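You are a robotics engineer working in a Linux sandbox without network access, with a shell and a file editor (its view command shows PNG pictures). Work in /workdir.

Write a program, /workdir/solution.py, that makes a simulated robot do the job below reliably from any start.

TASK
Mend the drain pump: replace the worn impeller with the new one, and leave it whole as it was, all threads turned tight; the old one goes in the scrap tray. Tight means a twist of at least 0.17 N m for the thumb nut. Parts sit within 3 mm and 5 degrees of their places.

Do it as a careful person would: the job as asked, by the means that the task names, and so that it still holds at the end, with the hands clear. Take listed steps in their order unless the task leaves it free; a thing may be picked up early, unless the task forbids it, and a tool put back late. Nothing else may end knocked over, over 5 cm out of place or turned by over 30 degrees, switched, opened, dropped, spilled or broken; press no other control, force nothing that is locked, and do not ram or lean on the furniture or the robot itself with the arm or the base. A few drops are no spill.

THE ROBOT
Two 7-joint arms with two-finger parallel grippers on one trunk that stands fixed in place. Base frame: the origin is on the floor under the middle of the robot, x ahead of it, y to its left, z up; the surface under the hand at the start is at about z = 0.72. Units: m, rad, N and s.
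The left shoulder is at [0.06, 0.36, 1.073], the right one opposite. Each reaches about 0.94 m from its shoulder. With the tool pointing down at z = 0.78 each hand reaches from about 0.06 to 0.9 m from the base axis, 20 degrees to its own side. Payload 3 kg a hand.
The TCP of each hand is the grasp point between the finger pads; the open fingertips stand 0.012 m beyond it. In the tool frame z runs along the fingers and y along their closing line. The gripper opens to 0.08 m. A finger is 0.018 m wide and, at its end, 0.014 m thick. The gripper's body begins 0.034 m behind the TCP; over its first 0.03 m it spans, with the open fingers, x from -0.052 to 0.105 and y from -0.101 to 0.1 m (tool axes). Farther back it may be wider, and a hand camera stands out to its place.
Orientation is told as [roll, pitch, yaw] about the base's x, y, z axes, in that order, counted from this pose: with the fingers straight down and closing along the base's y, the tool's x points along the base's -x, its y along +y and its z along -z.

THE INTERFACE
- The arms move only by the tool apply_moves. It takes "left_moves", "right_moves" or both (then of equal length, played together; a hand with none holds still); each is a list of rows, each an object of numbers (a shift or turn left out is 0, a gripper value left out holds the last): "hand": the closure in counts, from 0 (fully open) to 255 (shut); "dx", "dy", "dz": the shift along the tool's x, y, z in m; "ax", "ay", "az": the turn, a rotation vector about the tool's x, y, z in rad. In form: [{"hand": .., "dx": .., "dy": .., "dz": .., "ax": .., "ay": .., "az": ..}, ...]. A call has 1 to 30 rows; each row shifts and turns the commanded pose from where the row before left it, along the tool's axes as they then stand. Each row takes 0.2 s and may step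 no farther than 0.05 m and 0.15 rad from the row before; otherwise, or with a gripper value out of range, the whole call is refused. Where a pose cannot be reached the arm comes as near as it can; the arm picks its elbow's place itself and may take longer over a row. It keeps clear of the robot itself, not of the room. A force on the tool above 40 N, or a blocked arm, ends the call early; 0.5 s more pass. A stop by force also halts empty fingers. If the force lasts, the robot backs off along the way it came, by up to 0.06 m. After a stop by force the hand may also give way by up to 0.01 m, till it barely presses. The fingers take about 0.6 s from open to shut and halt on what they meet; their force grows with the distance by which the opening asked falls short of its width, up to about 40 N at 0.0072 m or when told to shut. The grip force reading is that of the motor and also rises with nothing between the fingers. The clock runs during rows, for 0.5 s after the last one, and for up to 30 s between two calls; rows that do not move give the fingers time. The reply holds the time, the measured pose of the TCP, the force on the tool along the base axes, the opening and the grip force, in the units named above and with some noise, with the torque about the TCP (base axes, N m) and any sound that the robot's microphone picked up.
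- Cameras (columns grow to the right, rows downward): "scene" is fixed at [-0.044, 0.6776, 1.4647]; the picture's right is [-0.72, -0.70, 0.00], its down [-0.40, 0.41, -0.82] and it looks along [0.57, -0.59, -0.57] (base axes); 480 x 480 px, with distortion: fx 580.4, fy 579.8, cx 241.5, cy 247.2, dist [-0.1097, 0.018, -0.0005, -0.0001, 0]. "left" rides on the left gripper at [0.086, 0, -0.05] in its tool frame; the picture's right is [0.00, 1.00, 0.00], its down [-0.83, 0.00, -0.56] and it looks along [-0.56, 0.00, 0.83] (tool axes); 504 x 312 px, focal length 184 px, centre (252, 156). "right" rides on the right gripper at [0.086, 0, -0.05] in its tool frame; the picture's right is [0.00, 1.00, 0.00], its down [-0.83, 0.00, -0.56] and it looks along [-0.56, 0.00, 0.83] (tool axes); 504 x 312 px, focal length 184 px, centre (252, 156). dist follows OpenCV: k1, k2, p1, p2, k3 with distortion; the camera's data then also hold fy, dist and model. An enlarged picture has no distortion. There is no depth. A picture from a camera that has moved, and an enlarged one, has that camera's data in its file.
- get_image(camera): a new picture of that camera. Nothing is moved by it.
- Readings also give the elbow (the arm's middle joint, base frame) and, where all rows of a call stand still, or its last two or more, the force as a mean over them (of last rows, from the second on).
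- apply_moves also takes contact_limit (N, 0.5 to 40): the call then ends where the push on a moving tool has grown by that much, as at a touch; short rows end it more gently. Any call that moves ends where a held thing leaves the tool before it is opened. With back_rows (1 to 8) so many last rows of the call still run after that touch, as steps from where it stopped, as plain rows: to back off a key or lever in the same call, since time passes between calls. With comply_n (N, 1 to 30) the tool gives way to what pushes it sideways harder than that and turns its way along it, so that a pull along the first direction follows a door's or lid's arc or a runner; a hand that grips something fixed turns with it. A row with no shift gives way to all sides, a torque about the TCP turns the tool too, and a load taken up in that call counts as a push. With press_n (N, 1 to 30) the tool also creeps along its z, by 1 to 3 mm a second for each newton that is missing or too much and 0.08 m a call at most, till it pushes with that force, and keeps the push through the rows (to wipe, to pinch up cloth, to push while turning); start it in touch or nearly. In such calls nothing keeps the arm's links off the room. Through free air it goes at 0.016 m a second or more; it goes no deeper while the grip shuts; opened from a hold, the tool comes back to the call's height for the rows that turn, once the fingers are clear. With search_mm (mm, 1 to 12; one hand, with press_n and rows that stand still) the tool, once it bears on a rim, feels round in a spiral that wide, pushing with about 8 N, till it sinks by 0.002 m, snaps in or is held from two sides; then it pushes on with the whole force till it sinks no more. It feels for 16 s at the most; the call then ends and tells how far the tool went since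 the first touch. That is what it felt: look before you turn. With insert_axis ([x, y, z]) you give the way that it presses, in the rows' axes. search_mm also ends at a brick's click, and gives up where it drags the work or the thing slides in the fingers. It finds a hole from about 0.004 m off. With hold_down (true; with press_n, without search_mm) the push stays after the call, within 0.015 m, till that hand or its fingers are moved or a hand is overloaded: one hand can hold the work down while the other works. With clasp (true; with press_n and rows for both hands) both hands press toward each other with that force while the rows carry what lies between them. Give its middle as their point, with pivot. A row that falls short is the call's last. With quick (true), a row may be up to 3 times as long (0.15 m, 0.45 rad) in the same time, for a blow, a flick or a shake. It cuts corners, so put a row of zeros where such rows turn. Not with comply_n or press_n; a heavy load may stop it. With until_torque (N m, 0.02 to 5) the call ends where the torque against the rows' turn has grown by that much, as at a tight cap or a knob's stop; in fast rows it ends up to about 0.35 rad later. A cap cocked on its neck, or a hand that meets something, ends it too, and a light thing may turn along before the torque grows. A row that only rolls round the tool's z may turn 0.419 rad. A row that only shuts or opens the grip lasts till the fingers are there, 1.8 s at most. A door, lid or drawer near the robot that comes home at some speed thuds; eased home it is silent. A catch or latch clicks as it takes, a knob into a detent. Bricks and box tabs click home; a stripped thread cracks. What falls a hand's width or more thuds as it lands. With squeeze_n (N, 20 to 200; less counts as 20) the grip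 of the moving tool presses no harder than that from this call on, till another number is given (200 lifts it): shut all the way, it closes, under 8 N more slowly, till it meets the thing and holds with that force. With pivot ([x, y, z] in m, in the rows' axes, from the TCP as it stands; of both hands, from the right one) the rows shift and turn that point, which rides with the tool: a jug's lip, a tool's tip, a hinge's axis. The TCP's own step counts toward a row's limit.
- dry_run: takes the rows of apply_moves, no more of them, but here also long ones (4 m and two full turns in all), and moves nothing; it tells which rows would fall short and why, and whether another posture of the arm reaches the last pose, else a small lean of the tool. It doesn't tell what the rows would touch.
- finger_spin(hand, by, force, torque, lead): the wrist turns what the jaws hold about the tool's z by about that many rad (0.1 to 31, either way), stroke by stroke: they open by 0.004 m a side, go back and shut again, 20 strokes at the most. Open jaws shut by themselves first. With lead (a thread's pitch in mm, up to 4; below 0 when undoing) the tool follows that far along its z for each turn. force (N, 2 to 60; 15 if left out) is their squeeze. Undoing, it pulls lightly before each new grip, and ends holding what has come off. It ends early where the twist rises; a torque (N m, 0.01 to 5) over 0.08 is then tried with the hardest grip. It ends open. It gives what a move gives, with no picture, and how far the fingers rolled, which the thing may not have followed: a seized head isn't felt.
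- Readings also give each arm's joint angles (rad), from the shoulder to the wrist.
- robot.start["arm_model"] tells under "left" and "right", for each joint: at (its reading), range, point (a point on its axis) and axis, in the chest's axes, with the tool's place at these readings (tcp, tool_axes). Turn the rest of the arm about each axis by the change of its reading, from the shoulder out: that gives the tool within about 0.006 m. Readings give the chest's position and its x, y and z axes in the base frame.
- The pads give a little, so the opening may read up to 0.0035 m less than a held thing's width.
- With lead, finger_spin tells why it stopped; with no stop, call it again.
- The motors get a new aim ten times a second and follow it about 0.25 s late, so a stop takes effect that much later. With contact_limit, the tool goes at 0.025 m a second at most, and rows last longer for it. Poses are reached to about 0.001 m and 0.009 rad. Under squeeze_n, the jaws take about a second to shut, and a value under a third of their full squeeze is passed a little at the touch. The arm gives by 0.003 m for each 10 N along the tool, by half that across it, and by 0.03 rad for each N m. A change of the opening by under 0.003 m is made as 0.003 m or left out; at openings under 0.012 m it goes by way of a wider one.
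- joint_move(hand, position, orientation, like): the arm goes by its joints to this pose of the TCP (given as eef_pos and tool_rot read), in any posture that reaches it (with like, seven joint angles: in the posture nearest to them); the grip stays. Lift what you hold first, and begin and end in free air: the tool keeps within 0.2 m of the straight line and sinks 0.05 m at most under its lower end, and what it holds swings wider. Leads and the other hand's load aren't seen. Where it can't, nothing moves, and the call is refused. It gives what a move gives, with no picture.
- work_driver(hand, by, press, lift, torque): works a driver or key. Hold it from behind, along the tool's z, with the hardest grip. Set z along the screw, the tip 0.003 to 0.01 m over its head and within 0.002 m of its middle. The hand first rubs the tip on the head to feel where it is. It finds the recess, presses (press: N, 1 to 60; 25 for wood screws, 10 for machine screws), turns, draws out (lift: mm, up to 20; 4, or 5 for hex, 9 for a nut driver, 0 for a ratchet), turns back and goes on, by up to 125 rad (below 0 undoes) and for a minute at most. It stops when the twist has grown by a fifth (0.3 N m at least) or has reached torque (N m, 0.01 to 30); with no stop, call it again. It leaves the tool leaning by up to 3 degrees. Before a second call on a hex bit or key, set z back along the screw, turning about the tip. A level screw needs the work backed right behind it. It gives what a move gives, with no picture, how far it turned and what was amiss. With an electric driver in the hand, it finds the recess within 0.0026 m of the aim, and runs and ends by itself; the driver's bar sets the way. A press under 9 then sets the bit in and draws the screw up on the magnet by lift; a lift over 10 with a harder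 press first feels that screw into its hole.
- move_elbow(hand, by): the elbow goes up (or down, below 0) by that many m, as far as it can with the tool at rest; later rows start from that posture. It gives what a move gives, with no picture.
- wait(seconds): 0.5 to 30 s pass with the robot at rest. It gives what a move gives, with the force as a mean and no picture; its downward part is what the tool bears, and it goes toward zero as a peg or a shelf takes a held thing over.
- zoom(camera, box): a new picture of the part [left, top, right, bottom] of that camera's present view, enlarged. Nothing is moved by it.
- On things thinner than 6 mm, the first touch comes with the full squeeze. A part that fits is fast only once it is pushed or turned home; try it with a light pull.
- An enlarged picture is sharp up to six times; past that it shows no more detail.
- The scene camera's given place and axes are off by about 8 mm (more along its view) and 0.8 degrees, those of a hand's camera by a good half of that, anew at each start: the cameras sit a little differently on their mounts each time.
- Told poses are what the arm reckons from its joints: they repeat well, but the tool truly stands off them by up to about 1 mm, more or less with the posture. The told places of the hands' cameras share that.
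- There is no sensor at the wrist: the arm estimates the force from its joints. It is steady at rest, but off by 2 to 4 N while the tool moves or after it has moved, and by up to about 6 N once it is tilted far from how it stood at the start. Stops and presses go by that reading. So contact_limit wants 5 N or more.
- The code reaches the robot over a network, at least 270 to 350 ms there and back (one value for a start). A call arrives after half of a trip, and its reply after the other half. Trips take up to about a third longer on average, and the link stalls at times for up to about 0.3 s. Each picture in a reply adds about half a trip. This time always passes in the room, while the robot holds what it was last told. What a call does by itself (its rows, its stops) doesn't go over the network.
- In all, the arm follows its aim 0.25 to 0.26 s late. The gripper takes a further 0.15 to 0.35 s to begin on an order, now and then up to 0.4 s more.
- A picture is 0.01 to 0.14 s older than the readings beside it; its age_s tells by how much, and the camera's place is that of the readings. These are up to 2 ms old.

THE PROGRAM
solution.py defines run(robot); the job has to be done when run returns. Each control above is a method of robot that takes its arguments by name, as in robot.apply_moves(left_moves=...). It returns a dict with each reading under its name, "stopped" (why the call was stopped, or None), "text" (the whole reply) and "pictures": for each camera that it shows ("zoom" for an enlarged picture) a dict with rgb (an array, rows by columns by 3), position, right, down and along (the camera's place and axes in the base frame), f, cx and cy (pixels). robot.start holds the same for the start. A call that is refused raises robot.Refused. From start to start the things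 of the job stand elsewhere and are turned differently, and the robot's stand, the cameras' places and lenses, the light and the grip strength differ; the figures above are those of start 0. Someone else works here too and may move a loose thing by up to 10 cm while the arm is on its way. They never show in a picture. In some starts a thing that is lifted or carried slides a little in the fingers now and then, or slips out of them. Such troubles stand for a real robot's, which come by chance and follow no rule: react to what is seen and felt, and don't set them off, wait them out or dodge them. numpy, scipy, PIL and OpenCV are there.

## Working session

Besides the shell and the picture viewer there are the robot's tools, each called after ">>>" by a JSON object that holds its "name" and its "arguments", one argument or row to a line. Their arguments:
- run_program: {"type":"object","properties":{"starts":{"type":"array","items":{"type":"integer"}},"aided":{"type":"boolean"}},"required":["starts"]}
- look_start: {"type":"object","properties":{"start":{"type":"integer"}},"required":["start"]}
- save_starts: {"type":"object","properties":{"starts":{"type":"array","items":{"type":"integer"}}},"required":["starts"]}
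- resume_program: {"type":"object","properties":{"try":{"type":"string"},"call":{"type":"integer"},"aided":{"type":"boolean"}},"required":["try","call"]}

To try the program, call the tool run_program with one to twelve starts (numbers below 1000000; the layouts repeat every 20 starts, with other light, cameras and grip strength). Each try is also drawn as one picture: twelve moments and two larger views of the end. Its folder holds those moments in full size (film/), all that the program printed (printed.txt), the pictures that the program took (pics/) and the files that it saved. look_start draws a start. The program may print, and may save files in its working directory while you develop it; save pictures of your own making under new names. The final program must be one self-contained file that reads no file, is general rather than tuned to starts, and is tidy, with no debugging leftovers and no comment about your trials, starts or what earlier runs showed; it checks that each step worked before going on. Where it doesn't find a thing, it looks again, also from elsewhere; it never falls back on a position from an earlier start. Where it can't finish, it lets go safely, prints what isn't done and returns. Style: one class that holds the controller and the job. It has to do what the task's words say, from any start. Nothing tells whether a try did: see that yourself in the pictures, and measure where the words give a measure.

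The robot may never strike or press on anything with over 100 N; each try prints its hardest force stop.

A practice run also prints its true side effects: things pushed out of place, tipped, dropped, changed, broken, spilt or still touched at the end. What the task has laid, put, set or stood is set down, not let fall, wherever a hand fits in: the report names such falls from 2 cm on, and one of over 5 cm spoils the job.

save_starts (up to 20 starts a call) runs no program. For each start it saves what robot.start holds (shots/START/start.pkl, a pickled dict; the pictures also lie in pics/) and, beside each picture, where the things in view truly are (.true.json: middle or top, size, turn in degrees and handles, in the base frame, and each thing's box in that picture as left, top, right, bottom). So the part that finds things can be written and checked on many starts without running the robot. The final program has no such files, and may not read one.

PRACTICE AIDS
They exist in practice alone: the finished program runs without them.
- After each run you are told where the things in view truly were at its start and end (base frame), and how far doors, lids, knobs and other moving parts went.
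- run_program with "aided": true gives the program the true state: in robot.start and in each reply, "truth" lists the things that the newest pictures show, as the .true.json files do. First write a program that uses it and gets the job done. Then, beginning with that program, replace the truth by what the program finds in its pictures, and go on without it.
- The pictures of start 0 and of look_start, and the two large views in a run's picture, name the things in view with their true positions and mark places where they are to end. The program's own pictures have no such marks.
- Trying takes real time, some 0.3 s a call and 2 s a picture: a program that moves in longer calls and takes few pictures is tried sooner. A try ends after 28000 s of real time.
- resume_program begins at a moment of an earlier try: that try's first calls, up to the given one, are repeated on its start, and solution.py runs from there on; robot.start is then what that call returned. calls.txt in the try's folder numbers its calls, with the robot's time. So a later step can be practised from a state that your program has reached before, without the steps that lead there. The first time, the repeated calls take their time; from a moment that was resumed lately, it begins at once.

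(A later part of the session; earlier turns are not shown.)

```bash
cd /workdir; find runs/024_start13 -maxdepth 2 | grep -v pics/ | grep -v film/; cut -c1-230 runs/024_start13/log.txt | head -150
```

```text
runs/024_start13
runs/024_start13/log.txt
runs/024_start13/film
runs/024_start13/calls.txt
runs/024_start13/solution.py
runs/024_start13/data.pkl
runs/024_start13/printed.txt
runs/024_start13/pics
runs/024_start13/film.png
== find the pump, the new impeller and the scrap tray t 0.0 #0
      fit calibrate pic 9 #18 [389.9, 30.7, 720.0] d [-0.03, -0.03, -0.0] yaw -0.1 lean 0.0 q 0.68 
      fit calibrate pic 17 #34 [389.9, 30.2, 720.0] d [-0.11, 0.09, -0.0] yaw 0.1 lean 0.0 q 0.73 
    sightings right ['scrap tray', '..'] -> [array([ 0.384, -0.234,  0.72 ]), array([0.636, 0.11 , 0.72 ]), array([ 0.62 , -0.206,  0.72 ])] tcp [412.7, 11.1, 970.3] yaw 215.4 F [0.5, -1.1, 0.4] w 0.0802 g 0.1 
    sightings right ['new impeller', '..'] -> [array([0.468, 0.198, 0.72 ]), array([ 0.34 , -0.222,  0.72 ]), array([0.604, 0.138, 0.72 ])] tcp [412.7, 11.1, 970.3] yaw 215.4 F [0.5, -1.1, 0.4] w 0.0802 g 0.1 
== take off thumb nut 1 t 63.3 #35
      fit measure pic 19 #40 [450.3, 30.4, 791.9] d [0.36, -0.15, -0.12] yaw -0.1 lean 0.0 q 0.90 [([0.45, 0.03, 0.801], -90.0, 0)]
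      fit measure pic 20 #46 [450.3, 30.4, 791.8] d [0.03, -0.01, -0.18] yaw -0.1 lean 0.0 q 0.71 [([0.45, 0.03, 0.801], -90.0, 0)]
    feel_down left [0.8155, 10, 0.003] -> False tcp [450.2, 30.7, 815.4] yaw -179.8 F [0.7, 1.4, 1.7] w 0.038 g 0.0 
      fit note_hold pic 21 #54 [450.2, 30.6, 792.1] d [-0.09, -0.04, 0.24] yaw -0.1 lean 0.0 q 0.74 [([0.45, 0.03, 0.801], -90.0, 0)]
      fit look_at_hold pic 21 #54 [450.4, 30.6, 792.3] d [0.22, -0.01, 0.21] yaw -0.1 lean 0.2 q 0.78 [([0.45, 0.03, 0.801], -90.0, 0)]
    note_hold left ['thumb nut 1', 0.0003] -> None tcp [450.2, 30.6, 815.5] yaw -179.8 F [2.8, -0.7, 1.7] w 0.0243 g 28.0 off [-0.09, 0.04, 23.44]
      fit note_hold pic 22 #94 [450.3, 30.6, 800.4] d [0.11, -0.04, -0.56] yaw -0.1 lean 0.0 q 0.85 [([0.45, 0.03, 0.81], -18.0, 0)]
      fit look_at_hold pic 22 #94 [450.6, 30.8, 800.7] d [0.33, 0.22, 0.21] yaw -0.1 lean 0.4 q 0.85 [([0.45, 0.03, 0.81], -18.0, 0)]
    note_hold left ['thumb nut 1', 0.002] -> None tcp [450.6, 31.0, 818.5] yaw -144.4 F [1.0, 0.6, -1.5] w 0.0239 g 26.0 off [-0.45, 0.09, 18.06]
    pull_up left [0.014] -> True tcp [450.3, 31.3, 832.9] yaw -144.4 F [0.0, 0.3, -1.7] w 0.0239 g 25.7 
    unscrew left ['thumb nut 1', -3.1435] -> None tcp [450.3, 31.3, 832.9] yaw -144.4 F [0.0, 0.3, -1.7] w 0.0239 g 25.7 
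    parking_place left ['thumb nut 1', {'left'}] -> (array([ 0.244, -0.014,  0.72 ]), np.float64(0.0)) tcp [450.3, 31.3, 832.9] yaw -144.4 F [0.0, 0.3, -1.7] w 0.0239 g 25.7 
      ! #99 apply_moves stopped in row 17 (left hand): the force on the tool changed by as much as was asked; the commanded pose now lies on the row's lin [0.2435, -0.0144, 0.7378] [-0.4, 0.5, 1.6] 0.0239
    feel_down left [0.7281, 6] -> True tcp [243.5, -14.4, 737.8] yaw 0.4 F [-0.4, 0.2, 1.4] w 0.0239 g 25.9 
    set_down left ['thumb nut 1', [0.244, -0.014, 0.72], 0.0] -> True tcp [242.5, -13.8, 899.5] yaw 0.4 F [0.8, 0.7, -1.3] w 0.038 g 0.0 
== take off thumb nut 2 t 266.2 #102
      fit measure pic 23 #104 [359.6, 82.5, 791.9] d [-0.39, -0.18, -0.08] yaw -0.1 lean 0.0 q 0.80 [([0.36, 0.082, 0.801], -90.0, 0)]
      fit measure pic 24 #110 [359.6, 82.4, 791.7] d [-0.06, -0.06, -0.27] yaw -0.1 lean 0.0 q 0.77 [([0.36, 0.082, 0.801], -90.0, 0)]
    feel_down left [0.8155, 10, 0.003] -> False tcp [359.8, 83.0, 814.8] yaw -60.2 F [-1.3, -0.7, 1.6] w 0.038 g 0.2 
      fit note_hold pic 25 #113 [359.8, 82.8, 791.7] d [0.0, 0.19, -0.06] yaw -0.1 lean 0.0 q 0.76 [([0.36, 0.082, 0.801], -89.0, 0)]
      fit look_at_hold pic 25 #113 [359.5, 83.2, 792.0] d [-0.28, 0.43, 0.36] yaw -0.1 lean 0.3 q 0.76 [([0.36, 0.082, 0.801], -89.0, 0)]
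    note_hold left ['thumb nut 2', 0.0003] -> None tcp [359.5, 82.8, 814.9] yaw -59.7 F [-0.6, -0.4, 1.3] w 0.0243 g 27.7 off [-0.24, 0.1, 23.23]
      fit note_hold pic 26 #150 [359.9, 83.1, 801.1] d [-0.06, 0.1, 0.06] yaw -0.1 lean 0.0 q 0.84 [([0.36, 0.082, 0.81], 28.0, 0)]
      fit look_at_hold pic 26 #150 [359.6, 83.3, 801.2] d [-0.23, 0.13, 0.16] yaw -0.1 lean 0.1 q 0.85 [([0.36, 0.082, 0.81], 28.0, 0)]
    note_hold left ['thumb nut 2', 0.002] -> None tcp [360.1, 83.0, 818.5] yaw -24.3 F [0.1, 0.0, -1.0] w 0.0239 g 26.3 off [0.25, 0.07, 17.44]
    pull_up left [0.014] -> True tcp [359.6, 82.9, 832.4] yaw -24.3 F [1.0, 0.1, -1.7] w 0.0239 g 26.2 
    unscrew left ['thumb nut 2', -1.0491] -> None tcp [359.6, 82.9, 832.4] yaw -24.3 F [1.0, 0.1, -1.7] w 0.0239 g 26.2 
    parking_place left ['thumb nut 2', {'left'}] -> (array([0.244, 0.082, 0.72 ]), np.float64(0.0)) tcp [359.6, 82.9, 832.4] yaw -24.3 F [1.0, 0.1, -1.7] w 0.0239 g 26.2 
      ! #155 apply_moves stopped in row 14 (left hand): the force on the tool changed by as much as was asked; the commanded pose now lies on the row's lin [0.2441, 0.0809, 0.7378] [1.2, 0.0, 2.3] 0.0239
    feel_down left [0.7276, 6] -> True tcp [244.1, 80.9, 737.7] yaw 0.2 F [1.2, 0.3, 2.1] w 0.0239 g 26.7 
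    set_down left ['thumb nut 2', [0.244, 0.082, 0.72], 0.0] -> True tcp [243.7, 81.3, 899.8] yaw 0.2 F [-1.0, 0.3, -0.7] w 0.038 g 0.1 
== take off thumb nut 3 t 437.7 #158
      fit measure pic 27 #162 [360.1, -21.9, 792.2] d [0.09, -0.07, 0.17] yaw 0.1 lean 0.0 q 0.85 [([0.36, -0.022, 0.801], -90.0, 0)]
      fit measure pic 28 #166 [360.1, -21.9, 792.0] d [-0.02, -0.02, 0.04] yaw 0.1 lean 0.0 q 0.71 [([0.36, -0.022, 0.801], -90.0, 0)]
    feel_down right [0.8155, 10, 0.003] -> False tcp [360.5, -22.0, 815.7] yaw 60.3 F [0.3, -1.3, -0.6] w 0.038 g 0.0 
      fit note_hold pic 29 #169 [360.1, -22.1, 792.0] d [-0.09, -0.1, -0.01] yaw 0.1 lean 0.0 q 0.78 [([0.36, -0.022, 0.801], -90.0, 0)]
      fit look_at_hold pic 29 #169 [359.9, -22.4, 792.3] d [-0.21, -0.34, 0.28] yaw 0.1 lean 0.2 q 0.82 [([0.36, -0.022, 0.801], -90.0, 0)]
    note_hold right ['thumb nut 3', 0.0003] -> None tcp [360.3, -21.9, 815.8] yaw 60.3 F [-0.6, -1.1, -0.3] w 0.0243 g 27.7 off [0.31, 0.03, 23.78]
      fit note_hold pic 30 #205 [360.4, -22.2, 800.2] d [-0.05, -0.14, -0.39] yaw 0.1 lean 0.0 q 0.78 [([0.36, -0.022, 0.809], -37.0, 0)]
      fit look_at_hold pic 30 #205 [360.3, -22.7, 800.5] d [-0.02, -0.52, 0.34] yaw 0.1 lean 0.4 q 0.83 [([0.36, -0.022, 0.809], -37.0, 0)]
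    note_hold right ['thumb nut 3', 0.002] -> None tcp [360.5, -22.3, 818.1] yaw 95.9 F [-2.0, -0.8, -1.1] w 0.0239 g 25.9 off [-0.13, 0.06, 17.9]
    pull_up right [0.014] -> True tcp [359.4, -22.0, 832.4] yaw 95.9 F [-0.5, 0.6, -3.0] w 0.0239 g 25.7 
    unscrew right ['thumb nut 3', 1.0483] -> None tcp [359.4, -22.0, 832.4] yaw 95.9 F [-0.5, 0.6, -3.0] w 0.0239 g 25.7 
    parking_place right ['thumb nut 3', {'right'}] -> (array([ 0.268, -0.086,  0.72 ]), np.float64(0.0)) tcp [359.4, -22.0, 832.4] yaw 95.9 F [-0.5, 0.6, -3.0] w 0.0239 g 25.7 
      ! #210 apply_moves stopped in row 15 (right hand): the force on the tool changed by as much as was asked; the commanded pose now lies on the row's li [0.2681, -0.0861, 0.7377] [-0.7, -1.2, -0.2] 0.0239
    feel_down right [0.7279, 6] -> True tcp [268.1, -86.1, 737.6] yaw -0.3 F [-1.0, -1.0, 0.0] w 0.0239 g 26.5 
    set_down right ['thumb nut 3', [0.268, -0.086, 0.72], 0.0] -> True tcp [268.3, -86.8, 899.8] yaw -0.3 F [-0.7, -0.1, 0.1] w 0.0376 g 0.1 
== take off cover t 613.9 #213
      fit measure pic 31 #217 [389.9, 30.5, 787.1] d [-0.04, -0.18, 0.13] yaw -0.0 lean 0.0 q 0.71 [([0.405, 0.03, 0.822], -90.0, 0)]
      fit measure pic 31 #217 [389.7, 30.5, 787.3] d [-0.2, 0.04, 0.14] yaw 0.1 lean 0.0 q 0.66 [([0.405, 0.03, 0.822], -90.0, 0)]
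      fit measure pic 32 #223 [389.7, 30.5, 787.1] d [0.03, -0.01, 0.1] yaw 0.3 lean 0.0 q 0.63 [([0.405, 0.03, 0.822], -90.0, 0)]
    feel_down left [0.8286, 10, 0.003] -> False tcp [389.7, 30.2, 829.2] yaw -0.3 F [-0.3, -0.5, 3.4] w 0.0722 g 0.1 
      fit note_hold pic 33 #226 [389.8, 30.1, 787.3] d [0.09, 0.02, 0.19] yaw -0.0 lean 0.0 q 0.48 [([0.405, 0.03, 0.822], -90.0, 0)]
      fit look_at_hold pic 33 #226 [389.9, 30.2, 787.4] d [0.13, 0.08, 0.07] yaw -0.8 lean 0.1 q 0.51 [([0.405, 0.03, 0.822], -90.0, 0)]
    note_hold left ['cover', 0.0003] -> None tcp [389.7, 30.2, 829.2] yaw -0.3 F [-0.1, -0.4, 3.4] w 0.0498 g 44.4 off [-0.08, 0.02, 41.91]
    pull_up left [0.03] -> True tcp [390.1, 30.1, 858.9] yaw -0.3 F [0.3, 0.7, -1.5] w 0.0502 g 43.7 
    parking_place left ['cover', {'left'}] -> (array([0.4 , 0.37, 0.72]), np.float64(0.0)) tcp [390.1, 30.1, 858.9] yaw -0.3 F [0.3, 0.7, -1.5] w 0.0502 g 43.7 
      ! #231 apply_moves stopped in row 15 (left hand): the force on the tool changed by as much as was asked; the commanded pose now lies on the row's lin [0.4, 0.37, 0.7623] [-3.4, 2.0, 10.9] 0.0502
    feel_down left [0.7522, 6] -> True tcp [400.0, 369.6, 762.3] yaw 0.0 F [-0.1, 1.2, -0.1] w 0.0502 g 43.8 
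    set_down left ['cover', [0.4, 0.37, 0.72], 0.0] -> True tcp [399.3, 369.8, 899.4] yaw 0.0 F [-0.2, -0.4, 0.5] w 0.0718 g 0.1 
== take off strainer t 658.7 #234
      fit measure pic 34 #236 [390.2, 30.7, 786.9] d [0.26, -0.0, -0.13] yaw -0.1 lean 0.0 q 0.53 [([0.39, 0.03, 0.809], -90.0, 0)]
      fit measure pic 35 #242 [390.5, 30.8, 786.5] d [0.35, 0.1, -0.47] yaw -0.1 lean 0.0 q 0.52 [([0.39, 0.03, 0.809], -90.0, 0)]
    feel_down left [0.833, 10, 0.003] -> False tcp [390.2, 30.7, 832.7] yaw 0.0 F [0.8, 0.2, 2.5] w 0.0338 g 0.1 
      fit note_hold pic 36 #245 [390.5, 30.8, 786.4] d [-0.0, 0.08, -0.1] yaw -0.1 lean 0.0 q 0.52 [([0.39, 0.03, 0.81], -90.0, 0)]
      fit look_at_hold pic 36 #245 [391.3, 30.6, 785.4] d [0.78, -0.18, -0.98] yaw -0.1 lean 0.4 q 0.63 [([0.39, 0.03, 0.81], -90.0, 0)]
    note_hold left ['strainer', 0.0003] -> None tcp [390.2, 30.7, 832.7] yaw 0.0 F [0.6, 0.3, 2.5] w 0.0148 g 17.0 off [-0.22, 0.08, 46.28]
    pull_up left [0.026] -> True tcp [390.1, 30.8, 858.7] yaw 0.0 F [0.0, -0.3, -0.9] w 0.0148 g 17.1 
    parking_place left ['strainer', {'left'}] -> (array([0.304, 0.13 , 0.72 ]), np.float64(-0.7853981633974483)) tcp [390.1, 30.8, 858.7] yaw 0.0 F [0.0, -0.3, -0.9] w 0.0148 g 17.1 
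      ! #250 apply_moves stopped in row 15 (left hand): the force on the tool changed by as much as was asked; the commanded pose now lies on the row's lin [0.3043, 0.1302, 0.766] [0.0, 0.3, 2.8] 0.0148
    feel_down left [0.7563, 6] -> True tcp [304.3, 130.2, 766.0] yaw -44.9 F [0.0, 0.4, 2.7] w 0.0148 g 16.6 
    set_down left ['strainer', [0.304, 0.13, 0.72], -0.7854] -> True tcp [303.9, 130.0, 899.8] yaw -44.9 F [-0.9, 0.4, 0.4] w 0.0338 g 0.0 
== take off wear plate t 694.8 #253
      fit measure pic 37 #255 [390.2, 30.7, 778.0] d [0.32, -0.0, -0.0] yaw -0.1 lean 0.0 q 0.95 [([0.39, 0.03, 0.789], -90.0, 0)]
      fit measure pic 38 #261 [390.3, 30.7, 777.7] d [0.08, -0.0, -0.34] yaw -0.1 lean 0.0 q 0.72 [([0.39, 0.03, 0.789], -90.0, 0)]
    feel_down left [0.8017, 10, 0.003] -> False tcp [390.6, 31.0, 801.8] yaw 0.1 F [0.4, 0.1, 2.8] w 0.0479 g 0.1 
      fit note_hold pic 39 #269 [390.4, 31.4, 777.6] d [0.05, 0.0, -0.03] yaw -0.1 lean 0.0 q 0.71 [([0.39, 0.031, 0.789], -90.0, 0)]
      fit look_at_hold pic 39 #269 [390.4, 31.4, 777.6] d [0.04, -0.04, -0.06] yaw -0.1 lean 0.1 q 0.72 [([0.39, 0.031, 0.789], -90.0, 0)]
    note_hold left ['wear plate', 0.0003] -> None tcp [390.8, 31.3, 801.9] yaw 0.1 F [0.6, 1.4, 2.4] w 0.0312 g 44.2 off [0.49, -0.0, 24.27]
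    pull_up left [0.02] -> True tcp [390.6, 31.3, 821.8] yaw 0.1 F [-0.5, 0.1, -1.9] w 0.0312 g 43.8 
    parking_place left ['wear plate', {'left'}] -> (array([ 0.484, -0.11 ,  0.72 ]), np.float64(0.0)) tcp [390.6, 31.3, 821.8] yaw 0.1 F [-0.5, 0.1, -1.9] w 0.0312 g 43.8 
      ! #274 apply_moves stopped in row 17 (left hand): the force on the tool changed by as much as was asked; the commanded pose now lies on the row's lin [0.4852, -0.1095, 0.7435] [0.9, 0.2, 2.9] 0.0312
    feel_down left [0.7345, 6] -> True tcp [485.3, -109.5, 743.5] yaw 0.1 F [0.9, -0.3, 2.5] w 0.0312 g 44.1 
    set_down left ['wear plate', [0.484, -0.11, 0.72], 0.0] -> True tcp [485.6, -110.0, 899.7] yaw 0.1 F [-0.9, -0.4, 0.7] w 0.0483 g 0.0 
== take off shaft cap t 736.5 #277
      fit measure pic 40 #279 [390.1, 30.7, 794.1] d [0.17, 0.03, 0.11] yaw -0.1 lean 0.0 q 0.74 [([0.39, 0.03, 0.802], -90.0, 0)]
      fit measure pic 41 #285 [389.9, 30.7, 794.7] d [-0.21, 0.01, 0.69] yaw -0.1 lean 0.0 q 0.76 [([0.39, 0.03, 0.802], -90.0, 0)]
    feel_down left [0.8102, 10, 0.003] -> False tcp [390.3, 30.2, 810.7] yaw 0.2 F [0.2, 0.4, 0.7] w 0.0319 g 0.1 
      fit note_hold pic 42 #293 [389.9, 30.6, 795.0] d [-0.01, 0.01, 0.27] yaw -0.1 lean 0.0 q 0.92 [([0.39, 0.03, 0.802], -90.0, 0)]
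      fit look_at_hold pic 42 #293 [388.6, 30.7, 795.8] d [-1.24, 0.08, 0.86] yaw -0.1 lean 0.2 q 0.92 [([0.39, 0.03, 0.802], -90.0, 0)]
    note_hold left ['shaft cap', 0.0003] -> None tcp [389.7, 30.6, 809.8] yaw -0.2 F [-1.7, -1.4, 0.8] w 0.016 g 43.8 off [-0.26, 0.01, 14.84]
      ! #294 apply_moves heard: pop [0.3904, 0.0305, 0.8312] [-0.3, -0.2, -0.6] 0.016
    pull_up left [0.021] -> True tcp [390.4, 30.5, 831.2] yaw -0.1 F [-0.3, -0.2, -0.6] w 0.016 g 43.7 
    parking_place left ['shaft cap', {'left'}] -> (array([ 0.256, -0.158,  0.72 ]), np.float64(0.0)) tcp [390.4, 30.5, 831.2] yaw -0.1 F [-0.3, -0.2, -0.6] w 0.016 g 43.7 
      ! #298 apply_moves stopped in row 15 (left hand): the force on the tool changed by as much as was asked; the commanded pose now lies on the row's lin [0.2561, -0.1589, 0.7355] [0.2, 0.9, 1.9] 0.016
    feel_down left [0.7246, 6] -> True tcp [256.0, -158.9, 735.5] yaw 0.4 F [0.3, 1.2, 2.0] w 0.016 g 44.3 
    set_down left ['shaft cap', [0.256, -0.158, 0.72], 0.0] -> True tcp [255.2, -158.7, 899.7] yaw 0.4 F [-0.4, 1.1, -0.1] w 0.0319 g 0.2 
== scrap the worn impeller t 778.0 #301
      fit measure pic 43 #306 [390.1, 30.3, 764.3] d [0.19, 0.15, 0.28] yaw -0.0 lean 0.0 q 0.84 [([0.39, 0.03, 0.779], -90.0, 0)]
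      fit measure pic 43 #306 [390.4, 30.3, 764.6] d [0.28, -0.07, 0.27] yaw -29.9 lean 0.0 q 0.82 [([0.39, 0.03, 0.779], -90.0, 0)]
      fit measure pic 44 #313 [390.4, 30.2, 764.8] d [0.0, -0.04, 0.76] yaw -29.9 lean 0.0 q 0.81 [([0.39, 0.03, 0.779], -90.0, 0)]
    feel_down right [0.7958, 10, 0.003] -> False tcp [390.6, 30.1, 796.1] yaw -14.9 F [-0.9, -0.6, 0.5] w 0.0319 g 0.1 
      fit note_hold pic 45 #316 [390.5, 30.4, 764.9] d [0.08, 0.1, 0.13] yaw -29.9 lean 0.0 q 0.68 [([0.39, 0.03, 0.779], -90.0, 0)]
      fit look_at_hold pic 45 #316 [390.4, 30.5, 765.0] d [-0.14, 0.06, 0.07] yaw -29.8 lean 0.2 q 0.69 [([0.39, 0.03, 0.779], -90.0, 0)]
    note_hold right ['worn impeller', 0.0003] -> None tcp [390.7, 30.2, 796.2] yaw -14.9 F [-0.8, -0.3, 0.7] w 0.0144 g 43.7 off [0.29, 0.11, 31.31]
    pull_up right [0.051] -> True tcp [390.4, 30.3, 848.5] yaw -14.9 F [-0.2, 0.2, -0.9] w 0.0144 g 43.8 
    sightings right ['scrap tray', '..'] -> [array([ 0.384, -0.234,  0.72 ]), array([ 0.396, -0.022,  0.72 ])] tcp [383.0, -233.8, 930.6] yaw 0.1 F [-1.1, -0.6, -2.3] w 0.0144 g 43.7 
      ! #322 apply_moves stopped in row 10 (right hand): the force on the tool changed by as much as was asked; the commanded pose now lies on the row's li [0.3848, -0.2339, 0.7599] [0.3, 0.4, 0.7] 0.0144
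    feel_down right [0.7448, 6] -> True tcp [384.8, -233.8, 759.9] yaw -0.1 F [0.6, 0.7, -0.2] w 0.0144 g 43.5 
    set_down right ['worn impeller', [0.384, -0.234, 0.724], 0.0] -> True tcp [385.1, -233.4, 900.1] yaw -0.1 F [-1.6, -1.1, -2.1] w 0.0327 g 0.1 
== fit the new impeller t 827.5 #325
      fit measure pic 47 #329 [468.8, 196.4, 720.2] d [-0.24, 0.41, 0.18] yaw 0.0 lean 0.0 q 0.51 [([0.469, 0.196, 0.735], 75.0, 0)]
      fit measure pic 47 #329 [468.7, 196.4, 720.3] d [-0.06, 0.02, 0.15] yaw 14.9 lean 0.0 q 0.62 [([0.469, 0.196, 0.735], 75.0, 0)]
      fit measure pic 48 #332 [468.5, 196.5, 720.7] d [-0.21, 0.08, 0.75] yaw 14.9 lean 0.0 q 0.66 [([0.469, 0.196, 0.735], 75.0, 0)]
    feel_down left [0.754, 10, 0.003] -> False tcp [468.3, 196.8, 753.6] yaw -0.3 F [0.8, -0.3, 2.2] w 0.0319 g 0.0 
      fit note_hold pic 49 #335 [468.4, 197.0, 720.6] d [-0.14, 0.13, -0.13] yaw 15.3 lean 0.0 q 0.72 [([0.469, 0.196, 0.735], 75.0, 0)]
      fit look_at_hold pic 49 #335 [467.2, 196.9, 721.3] d [-1.13, -0.07, 0.64] yaw 15.5 lean 0.4 q 0.88 [([0.469, 0.196, 0.735], 75.0, 0)]
    note_hold left ['new impeller', 0.0003] -> None tcp [468.3, 196.8, 753.7] yaw -0.3 F [0.8, -0.3, 2.1] w 0.0144 g 43.9 off [-0.13, 0.13, 33.08]
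      fit look_at_hold pic 50 #343 [389.1, 30.0, 807.0] d [-0.53, -0.25, 0.64] yaw 30.4 lean 0.7 q 0.37 [([0.39, 0.03, 0.818], 87.0, 0)]
    hold_is_unchanged left ['new impeller'] -> False tcp [389.6, 30.2, 839.4] yaw 14.5 F [1.2, 0.1, 0.4] w 0.0141 g 43.8 
    parking_place left ['new impeller', {'left'}] -> (array([0.388, 0.214, 0.72 ]), np.float64(0.0)) tcp [389.6, 30.2, 839.4] yaw 14.5 F [1.2, 0.1, 0.4] w 0.0141 g 43.8 
      ! #347 apply_moves stopped in row 12 (left hand): the force on the tool changed by as much as was asked; the commanded pose now lies on the row's lin [0.3884, 0.2144, 0.7564] [-0.7, 1.0, 0.8] 0.0141
    feel_down left [0.7437, 6] -> True tcp [388.4, 214.4, 756.4] yaw -0.2 F [-0.7, 1.0, 0.7] w 0.0141 g 44.0 
    set_down left ['new impeller', [0.388, 0.214, 0.72], 0.0] -> True tcp [387.7, 213.6, 899.6] yaw -0.2 F [0.2, 0.3, -0.6] w 0.0323 g 0.1 
      fit measure pic 51 #352 [388.3, 213.8, 720.2] d [-0.36, 0.36, 0.19] yaw 0.0 lean 0.0 q 0.52 [([0.388, 0.213, 0.735], 73.0, 0)]
      fit measure pic 51 #352 [388.2, 213.8, 720.3] d [-0.09, 0.03, 0.16] yaw 12.5 lean 0.0 q 0.63 [([0.388, 0.213, 0.735], 73.0, 0)]
      fit measure pic 52 #358 [388.1, 213.8, 720.0] d [-0.08, -0.02, 0.04] yaw 12.5 lean 0.0 q 0.60 [([0.388, 0.213, 0.735], 73.0, 0)]
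    feel_down left [0.754, 10, 0.003] -> False tcp [387.7, 213.7, 753.8] yaw -2.5 F [1.1, -0.6, 1.2] w 0.0323 g 0.1 
      fit note_hold pic 53 #366 [388.2, 213.7, 720.3] d [0.1, 0.13, 0.21] yaw 12.6 lean 0.0 q 0.74 [([0.388, 0.213, 0.735], 73.0, 0)]
      fit look_at_hold pic 53 #366 [386.7, 213.9, 721.2] d [-1.51, 0.15, 0.98] yaw 13.1 lean 0.2 q 0.85 [([0.388, 0.213, 0.735], 73.0, 0)]
    note_hold left ['new impeller', 0.0003] -> None tcp [387.6, 213.7, 753.8] yaw -2.5 F [1.1, -0.7, 1.4] w 0.0144 g 44.2 off [-0.35, 0.14, 33.55]
      fit look_at_hold pic 54 #374 [389.6, 30.6, 807.4] d [-0.61, 0.12, 0.58] yaw 30.2 lean 0.9 q 0.82 [([0.39, 0.03, 0.822], 90.0, 0)]
    hold_is_unchanged left ['new impeller'] -> False tcp [389.9, 30.2, 840.4] yaw 14.8 F [0.5, 0.1, 0.5] w 0.0144 g 44.0 
    parking_place left ['new impeller', {'left'}] -> (array([0.388, 0.214, 0.72 ]), np.float64(0.0)) tcp [389.9, 30.2, 840.4] yaw 14.8 F [0.5, 0.1, 0.5] w 0.0144 g 44.0 
      ! #378 apply_moves stopped in row 15 (left hand): the force on the tool changed by as much as was asked; the commanded pose now lies on the row's lin [0.3877, 0.2134, 0.7538] [0.6, -0.4, 2.6] 0.0144
    feel_down left [0.7437, 6] -> True tcp [387.8, 213.3, 753.9] yaw 0.0 F [0.5, -0.4, 2.9] w 0.0144 g 43.3 
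    set_down left ['new impeller', [0.388, 0.214, 0.72], 0.0] -> True tcp [387.2, 213.5, 899.8] yaw 0.0 F [-0.3, 0.8, -0.3] w 0.0315 g 0.1 
      fit measure pic 55 #383 [388.1, 213.1, 720.2] d [-0.04, -0.27, 0.2] yaw -0.0 lean 0.0 q 0.59 [([0.388, 0.213, 0.735], 75.0, 0)]
      fit measure pic 55 #383 [388.0, 213.1, 720.4] d [-0.1, -0.02, 0.16] yaw 14.6 lean 0.0 q 0.68 [([0.388, 0.213, 0.735], 75.0, 0)]
      fit measure pic 56 #389 [388.1, 213.1, 720.2] d [0.08, -0.01, 0.16] yaw 14.5 lean 0.0 q 0.02 
    sightings left ['new impeller', '..'] -> [array([0.448, 0.266, 0.72 ]), array([0.372, 0.078, 0.72 ]), array([0.412, 0.418, 0.72 ])] tcp [438.1, 213.2, 999.6] yaw -40.2 F [-0.4, -0.2, 0.4] w 0.0315 g 0.1 
      fit measure pic 59 #396 [444.2, 264.8, 720.3] d [0.2, -0.24, 0.29] yaw -0.0 lean 0.0 q 0.59 [([0.445, 0.264, 0.735], 74.0, 0)]
      fit measure pic 59 #396 [444.4, 264.7, 720.4] d [0.23, -0.09, 0.14] yaw 14.4 lean 0.0 q 0.62 [([0.445, 0.264, 0.735], 74.0, 0)]
      fit measure pic 60 #403 [444.3, 264.6, 720.6] d [-0.14, -0.1, 0.6] yaw 14.2 lean 0.0 q 0.63 [([0.445, 0.264, 0.735], 74.0, 0)]
```

View /workdir/runs/024_start13/film.png

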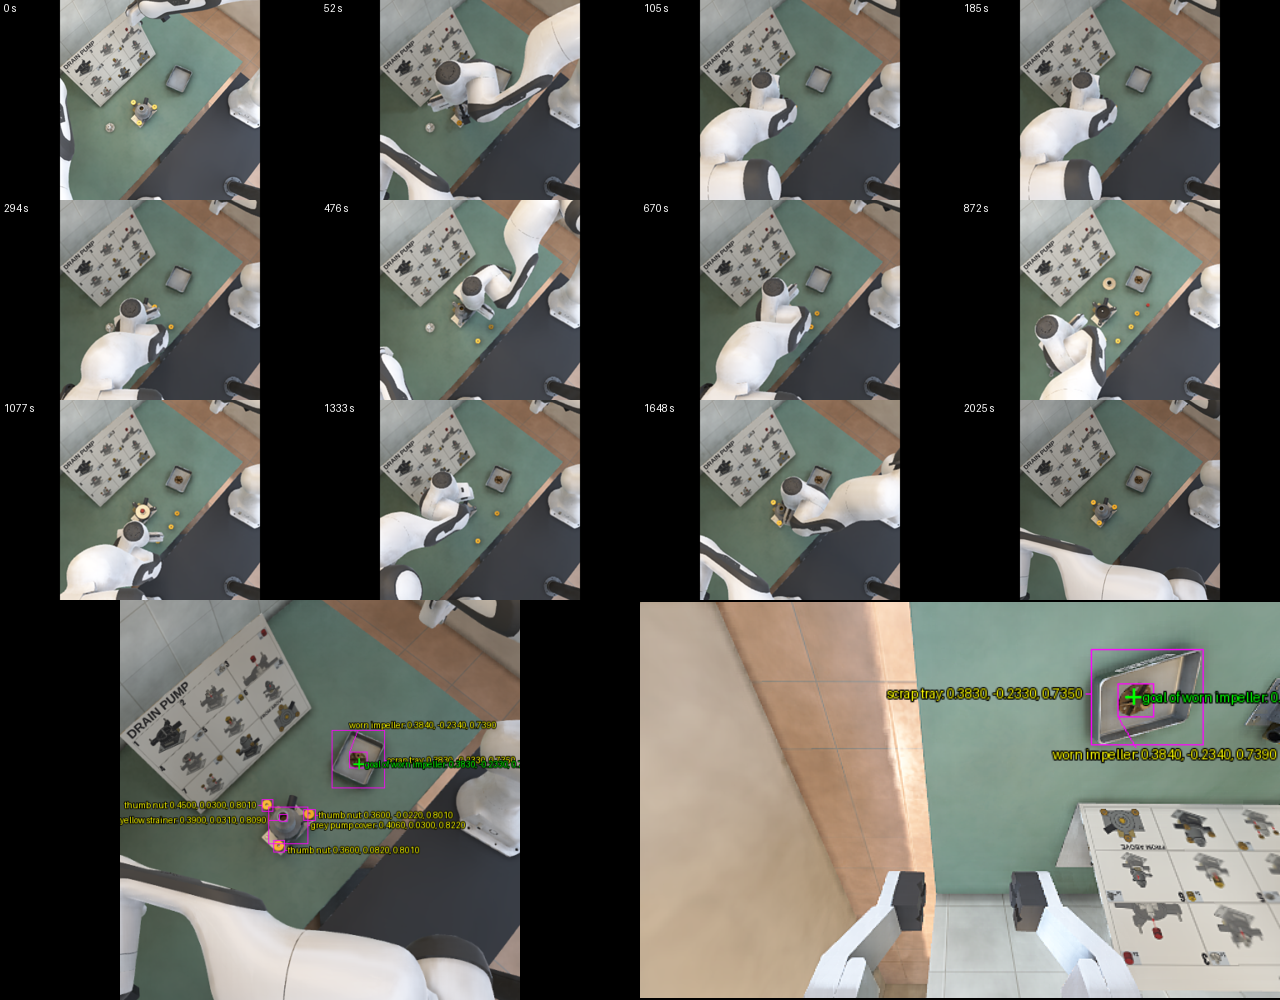

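```bash
cd /workdir; cut -c1-210 runs/024_start13/log.txt | tail -n +151 | grep -v "fit measure\|parking_place\|set_down\|fit note_hold\|apply_moves stopped in row"
```

```text
    feel_down left [0.754, 10, 0.003] -> False tcp [444.0, 264.7, 753.8] yaw -31.0 F [1.1, 1.0, 2.1] w 0.0315 g 0.0 
      fit look_at_hold pic 61 #411 [443.2, 265.0, 721.2] d [-1.01, 0.63, 0.63] yaw 13.3 lean 0.4 q 0.81 [([0.445, 0.264, 0.735], 75.0, 0)]
    note_hold left ['new impeller', 0.0003] -> None tcp [444.0, 264.7, 753.9] yaw -31.0 F [1.2, 0.8, 2.2] w 0.0144 g 43.8 off [-0.52, -0.04, 33.29]
      fit look_at_hold pic 62 #415 [389.3, 30.8, 806.7] d [-0.82, 0.16, 0.49] yaw 30.2 lean 0.3 q 0.80 [([0.39, 0.03, 0.821], 91.0, 1)]
    hold_is_unchanged left ['new impeller'] -> True tcp [389.5, 30.7, 839.5] yaw -14.2 F [0.5, -0.2, 1.5] w 0.0144 g 44.4 
    feel_down left [0.785, 28, 0.0008] -> True tcp [389.8, 30.4, 797.3] yaw -14.2 F [0.0, 0.9, 2.1] w 0.0144 g 43.8 
      fit stands_proud pic 63 #420 [389.9, 30.7, 764.9] d [-0.01, 0.07, 0.43] yaw -27.9 lean 0.0 q 0.79 [([0.39, 0.03, 0.779], 93.0, 0)]
    stands_proud left ['new impeller', [0.3899, 0.0306, 0.764]] -> 0.0009 tcp [390.0, 31.8, 815.7] yaw -14.8 F [0.5, 0.1, -0.2] w 0.0315 g 0.0 
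== refit shaft cap t 980.9 #420
    feel_down left [0.7355, 10, 0.003] -> False tcp [257.0, -158.6, 735.4] yaw 0.2 F [-0.1, 1.2, 3.0] w 0.0315 g 0.0 
      fit look_at_hold pic 66 #437 [255.0, -158.5, 721.3] d [-1.51, 0.07, 0.86] yaw 0.5 lean 0.4 q 0.97 [([0.256, -0.159, 0.728], -89.0, 0)]
    note_hold left ['shaft cap', 0.0003] -> None tcp [257.1, -158.6, 735.4] yaw 0.2 F [-0.3, 1.1, 3.2] w 0.016 g 43.6 off [0.62, -0.04, 14.93]
      fit look_at_hold pic 67 #441 [388.4, 30.6, 808.0] d [-1.71, 0.09, 0.99] yaw -0.3 lean 0.7 q 0.94 [([0.39, 0.03, 0.814], -90.0, 0)]
    hold_is_unchanged left ['shaft cap'] -> True tcp [390.7, 30.6, 821.9] yaw -0.6 F [0.1, 1.2, 0.5] w 0.016 g 43.8 
      ! #442 apply_moves heard: snap | stopped in row 25 (left hand): the force on the tool changed by as much as was asked; the commanded pose now lies on [0.3907, 0.0307, 0.8098] [0.2, 1.1, 2.6] 0.016
    feel_down left [0.7966, 28, 0.0008] -> True tcp [390.7, 30.7, 809.8] yaw -0.6 F [-0.1, 1.1, 2.9] w 0.016 g 43.9 
      fit stands_proud pic 68 #446 [389.8, 30.7, 795.2] d [-0.08, 0.03, 0.68] yaw -0.1 lean 0.0 q 0.79 [([0.39, 0.03, 0.802], -90.0, 0)]
    stands_proud left ['shaft cap', [0.3899, 0.0306, 0.794]] -> 0.0012 tcp [389.7, 30.3, 830.6] yaw 0.0 F [1.4, 1.1, 0.4] w 0.0319 g 0.0 
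    feel_down left [0.807, 30] -> True tcp [389.9, 30.2, 821.3] yaw -0.5 F [1.5, -0.6, 3.0] w 0.0 g 33.4 
      fit stands_proud pic 69 #452 [389.8, 30.6, 794.8] d [-0.12, -0.01, 0.83] yaw -0.1 lean 0.0 q 0.89 [([0.39, 0.03, 0.802], -90.0, 0)]
    stands_proud left ['shaft cap', [0.3899, 0.0306, 0.794]] -> 0.0008 tcp [389.9, 30.2, 831.2] yaw -0.5 F [-0.1, 0.2, -0.4] w 0.0319 g 0.2 
== refit wear plate t 1034.6 #452
    feel_down left [0.744, 10, 0.003] -> False tcp [485.1, -109.4, 744.8] yaw 0.0 F [1.2, 0.5, 2.0] w 0.0479 g 0.0 
      fit look_at_hold pic 72 #460 [484.4, -109.4, 719.4] d [-0.08, 0.05, 0.06] yaw -0.1 lean 0.0 q 0.83 [([0.484, -0.11, 0.731], -90.0, 0)]
    note_hold left ['wear plate', 0.0003] -> None tcp [484.4, -109.5, 744.8] yaw -0.0 F [1.1, 0.3, 0.2] w 0.0312 g 43.9 off [0.0, 0.13, 25.45]
      fit look_at_hold pic 73 #465 [390.6, 31.4, 789.7] d [0.02, -0.0, -0.03] yaw -0.1 lean 0.3 q 0.88 [([0.39, 0.031, 0.801], -90.0, 0)]
    hold_is_unchanged left ['wear plate'] -> True tcp [390.6, 31.2, 815.2] yaw 0.0 F [-0.1, 0.1, 0.0] w 0.0312 g 43.8 
    feel_down left [0.7918, 26, 0.0008] -> False tcp [391.5, 30.6, 800.9] yaw -0.1 F [-2.4, 3.9, 23.4] w 0.0312 g 44.2 
      fit stands_proud pic 74 #470 [390.4, 30.9, 777.9] d [0.01, -0.5, -0.08] yaw -0.1 lean 0.0 q 0.70 [([0.39, 0.03, 0.789], -90.0, 0)]
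    stands_proud left ['wear plate', [0.3904, 0.0314, 0.778]] -> -0.0001 tcp [389.7, 30.5, 821.7] yaw -0.1 F [1.0, 0.6, -0.9] w 0.0483 g 0.0 
== refit strainer t 1067.2 #470
    feel_down left [0.7665, 10, 0.003] -> False tcp [304.9, 130.4, 767.1] yaw -45.0 F [0.8, 0.8, 3.4] w 0.0342 g 0.2 
      fit look_at_hold pic 77 #483 [305.3, 129.8, 718.9] d [0.25, -0.64, -0.74] yaw -45.0 lean 0.4 q 0.78 [([0.305, 0.13, 0.743], -135.0, 0)]
    note_hold left ['strainer', 0.0003] -> None tcp [304.9, 130.5, 767.2] yaw -45.0 F [0.7, 0.8, 3.4] w 0.0148 g 16.3 off [-0.13, 0.06, 47.6]
      fit look_at_hold pic 78 #491 [390.8, 31.4, 804.6] d [0.41, 0.05, -0.49] yaw -0.5 lean 0.1 q 0.77 [([0.39, 0.031, 0.828], -90.0, 0)]
    hold_is_unchanged left ['strainer'] -> True tcp [390.4, 31.5, 852.7] yaw -0.4 F [0.2, -0.2, 0.6] w 0.0148 g 17.2 
    feel_down left [0.8289, 8, 0.0008] -> True tcp [390.2, 30.8, 833.9] yaw -0.4 F [0.2, 0.7, 2.6] w 0.0148 g 16.1 
      fit stands_proud pic 79 #496 [390.5, 30.8, 784.3] d [0.03, 0.06, -0.66] yaw -0.1 lean 0.0 q 0.60 [([0.39, 0.03, 0.809], -90.0, 0)]
    stands_proud left ['strainer', [0.3905, 0.0308, 0.787]] -> -0.0027 tcp [390.5, 31.0, 854.2] yaw 0.1 F [-0.3, -0.1, -0.8] w 0.0338 g 0.0 
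== refit cover t 1110.1 #496
    feel_down left [0.7615, 10, 0.003] -> False tcp [400.1, 369.1, 761.0] yaw 0.0 F [0.6, 0.1, 1.8] w 0.0718 g 0.0 
      fit look_at_hold pic 82 #507 [399.3, 369.3, 720.5] d [-0.51, 0.05, 0.36] yaw -0.0 lean 0.3 q 0.68 [([0.416, 0.369, 0.755], -90.0, 0)]
    note_hold left ['cover', 0.0003] -> None tcp [400.0, 369.3, 760.9] yaw 0.0 F [0.8, 0.7, 1.8] w 0.0502 g 44.0 off [0.11, -0.06, 40.78]
    feel_down left [0.8498, 8, 0.002] -> False tcp [390.0, 30.3, 849.6] yaw 0.1 F [0.4, 1.7, 1.7] w 0.0502 g 44.0 
      fit look_at_hold pic 83 #513 [389.7, 30.3, 809.0] d [-0.15, -0.03, 0.18] yaw 0.2 lean 0.3 q 0.69 [([0.406, 0.03, 0.844], -90.0, 0)]
    hold_is_unchanged left ['cover'] -> True tcp [390.0, 30.4, 849.6] yaw 0.1 F [0.5, 1.6, 1.8] w 0.0502 g 44.3 
    feel_down left [0.8221, 8, 0.0008] -> True tcp [389.5, 30.0, 827.9] yaw 0.1 F [0.2, 1.6, 1.6] w 0.0502 g 43.8 
      fit stands_proud pic 84 #518 [389.7, 30.0, 786.9] d [-0.03, -0.15, 0.4] yaw 0.1 lean 0.0 q 0.62 [([0.405, 0.03, 0.822], -90.0, 0)]
    stands_proud left ['cover', [0.3898, 0.0301, 0.787]] -> -0.0001 tcp [389.5, 30.3, 878.9] yaw -0.2 F [0.9, 1.0, 0.7] w 0.0718 g 0.0 
== refit thumb nut 1 t 1153.5 #518
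    feel_down left [0.7385, 10, 0.003] -> False tcp [243.0, -15.0, 738.6] yaw -0.4 F [0.4, -1.1, 1.8] w 0.038 g 0.0 
      fit look_at_hold pic 87 #535 [242.9, -14.9, 720.3] d [-0.31, 0.07, 0.17] yaw 144.7 lean 0.2 q 0.82 [([0.244, -0.016, 0.729], 128.0, 0)]
    note_hold left ['thumb nut 1', 0.0003] -> None tcp [243.1, -15.0, 738.5] yaw -0.4 F [0.3, -1.3, 1.9] w 0.0239 g 28.6 off [-0.14, 0.16, 18.37]
      fit look_at_hold pic 88 #543 [450.1, 30.9, 808.9] d [0.16, -0.08, 0.14] yaw -71.0 lean 0.8 q 0.83 [([0.45, 0.031, 0.818], -88.0, 1)]
    hold_is_unchanged left ['thumb nut 1'] -> True tcp [450.2, 31.1, 827.1] yaw -216.1 F [0.0, 0.5, 0.6] w 0.0239 g 28.8 
    feel_down left [0.8114, 6, 0.0008] -> True tcp [450.0, 30.5, 816.8] yaw -215.9 F [-0.7, 0.8, 1.6] w 0.0236 g 27.8 
    screw_on left ['thumb nut 1'] -> True tcp [450.1, 30.6, 815.9] yaw -215.6 F [0.2, 1.0, 0.6] w 0.0376 g 0.0 
== refit thumb nut 2 t 1334.3 #566
    feel_down left [0.7385, 10, 0.003] -> False tcp [244.0, 80.3, 738.3] yaw -0.2 F [0.1, 0.6, 3.0] w 0.0376 g 0.1 
      fit look_at_hold pic 91 #574 [243.9, 80.4, 720.7] d [-0.35, 0.03, 0.23] yaw 24.4 lean 0.5 q 0.81 [([0.245, 0.08, 0.729], 52.0, 0)]
    note_hold left ['thumb nut 2', 0.0003] -> None tcp [244.0, 80.3, 738.4] yaw -0.2 F [0.2, 0.4, 3.5] w 0.0239 g 28.4 off [-0.21, 0.06, 17.91]
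      fit look_at_hold pic 92 #582 [359.8, 82.9, 809.2] d [-0.0, 0.23, 0.21] yaw -70.8 lean 0.5 q 0.90 [([0.36, 0.082, 0.818], -44.0, 0)]
    hold_is_unchanged left ['thumb nut 2'] -> True tcp [359.8, 82.9, 826.9] yaw -95.4 F [1.0, 0.2, 1.2] w 0.0239 g 28.2 
    feel_down left [0.8109, 6, 0.0008] -> True tcp [359.9, 83.3, 816.4] yaw -95.4 F [0.1, 0.1, 1.5] w 0.0239 g 27.4 
    screw_on left ['thumb nut 2'] -> True tcp [360.0, 83.5, 815.6] yaw -95.8 F [0.3, 0.4, 0.4] w 0.0376 g 0.0 
== refit thumb nut 3 t 1528.3 #609
    feel_down right [0.7385, 10, 0.003] -> False tcp [267.0, -86.7, 738.6] yaw 0.0 F [1.2, -1.8, -1.7] w 0.0384 g 0.0 
      fit look_at_hold pic 95 #618 [266.9, -86.6, 720.0] d [-0.51, 0.07, 0.32] yaw -96.1 lean 0.3 q 0.81 [([0.267, -0.087, 0.729], -134.0, 0)]
    note_hold right ['thumb nut 3', 0.0003] -> None tcp [267.0, -86.8, 738.6] yaw 0.0 F [1.2, -2.0, -1.5] w 0.0236 g 26.3 off [-0.41, 0.22, 18.89]
      fit look_at_hold pic 96 #626 [359.5, -22.8, 808.9] d [-0.48, -0.2, 0.38] yaw -71.4 lean 0.3 q 0.83 [([0.36, -0.023, 0.818], -109.0, 0)]
    hold_is_unchanged right ['thumb nut 3'] -> True tcp [359.7, -23.0, 827.4] yaw 24.7 F [0.3, -0.1, -0.7] w 0.0236 g 26.4 
    feel_down right [0.8119, 6, 0.0008] -> True tcp [359.6, -22.2, 816.6] yaw 24.7 F [0.3, 0.1, -0.7] w 0.0236 g 25.7 
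    screw_on right ['thumb nut 3'] -> True tcp [360.7, -22.7, 816.3] yaw 24.7 F [0.1, 1.0, -0.5] w 0.0376 g 0.2 
== tighten thumb nut 3 t 1700.8 #649
      ! #655 finger_spin fingers rolled: 0.175 | stopped: the twist at the wrist rose to the torque asked for [0.3601, -0.0217, 0.815] [-1.1, 0.0, -1.5] 0.0376
      ! #661 finger_spin fingers rolled: 0.803 [0.3608, -0.0216, 0.8164] [0.3, 1.2, -0.3] 0.0372
      ! #667 finger_spin fingers rolled: 0.262 | stopped: the twist at the wrist rose to the torque asked for [0.36, -0.022, 0.815] [-1.5, -0.9, -0.1] 0.0376
      ! #673 finger_spin fingers rolled: 0.332 | stopped: the twist at the wrist rose to the torque asked for [0.3601, -0.022, 0.815] [-0.1, 0.0, 0.0] 0.0376
      fit stands_proud pic 97 #675 [360.0, -22.1, 791.9] d [-0.11, -0.01, -0.11] yaw -96.1 lean 0.0 q 0.76 [([0.36, -0.022, 0.801], -161.0, 0)]
    stands_proud right ['thumb nut 3', [0.3601, -0.0221, 0.792]] -> -0.0001 tcp [359.5, -22.6, 832.3] yaw 60.3 F [-0.7, 0.8, -0.5] w 0.0376 g 0.1 
== tighten thumb nut 2 t 1791.3 #675
    feel_down left [0.8155, 10, 0.003] -> False tcp [360.1, 82.7, 815.6] yaw -37.4 F [2.0, 0.3, 2.1] w 0.0376 g 0.1 
      ! #686 finger_spin fingers rolled: 0.279 | stopped: the twist at the wrist rose to the torque asked for [0.3599, 0.0826, 0.8146] [0.4, 0.2, 1.2] 0.0376
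      ! #688 finger_spin fingers rolled: 0.332 | stopped: the twist at the wrist rose to the torque asked for [0.36, 0.0824, 0.8162] [0.7, 1.0, 1.0] 0.0372
      fit stands_proud pic 98 #690 [359.8, 82.8, 792.2] d [-0.03, 0.02, -0.26] yaw 24.4 lean 0.0 q 0.72 [([0.36, 0.082, 0.801], -78.0, 0)]
    stands_proud left ['thumb nut 2', [0.3598, 0.0828, 0.792]] -> 0.0002 tcp [359.8, 82.8, 831.6] yaw -60.3 F [2.3, -0.3, -1.1] w 0.0372 g 0.0 
== tighten thumb nut 1 t 1843.9 #690
    feel_down left [0.8155, 10, 0.003] -> False tcp [450.0, 30.6, 814.8] yaw -157.4 F [2.2, 0.7, 2.3] w 0.0372 g 0.0 
      ! #701 finger_spin fingers rolled: 0.803 [0.4497, 0.0305, 0.8157] [1.0, -0.7, 1.4] 0.0372
      ! #704 finger_spin fingers rolled: 0.803 [0.4501, 0.0304, 0.8157] [1.2, 0.4, 1.2] 0.0372
      ! #710 finger_spin fingers rolled: 0.803 [0.4502, 0.0303, 0.8157] [1.0, 1.0, 0.5] 0.0365
      ! #712 finger_spin fingers rolled: 0.803 [0.45, 0.0304, 0.8156] [2.2, -0.2, 1.2] 0.0372
      ! #718 finger_spin fingers rolled: 0.803 [0.4504, 0.0308, 0.8157] [1.7, 0.6, 1.6] 0.0365
      ! #720 finger_spin fingers rolled: 0.803 [0.4498, 0.0307, 0.8157] [1.3, 0.3, 1.3] 0.0365
      ! #722 finger_spin fingers rolled: 0.803 [0.45, 0.0305, 0.8161] [1.4, -0.8, 0.5] 0.0365
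      ! #728 finger_spin fingers rolled: 0.0 | stopped: the twist at the wrist rose to the torque asked for [0.4505, 0.031, 0.8156] [1.9, -0.2, 0.6] 0.0372
      ! #734 finger_spin fingers rolled: 0.035 | stopped: the twist at the wrist rose to the torque asked for [0.4502, 0.0307, 0.8146] [0.8, 0.1, 0.3] 0.0376
      fit stands_proud pic 99 #736 [450.2, 30.6, 791.9] d [0.04, -0.02, -0.08] yaw 144.7 lean 0.0 q 0.71 [([0.45, 0.03, 0.801], 133.0, 0)]
    stands_proud left ['thumb nut 1', [0.4502, 0.0306, 0.792]] -> -0.0001 tcp [450.2, 31.0, 832.7] yaw -180.1 F [-0.2, 0.3, -0.7] w 0.0376 g 0.0 
end 2024.5 pics 99 cpu 14
```

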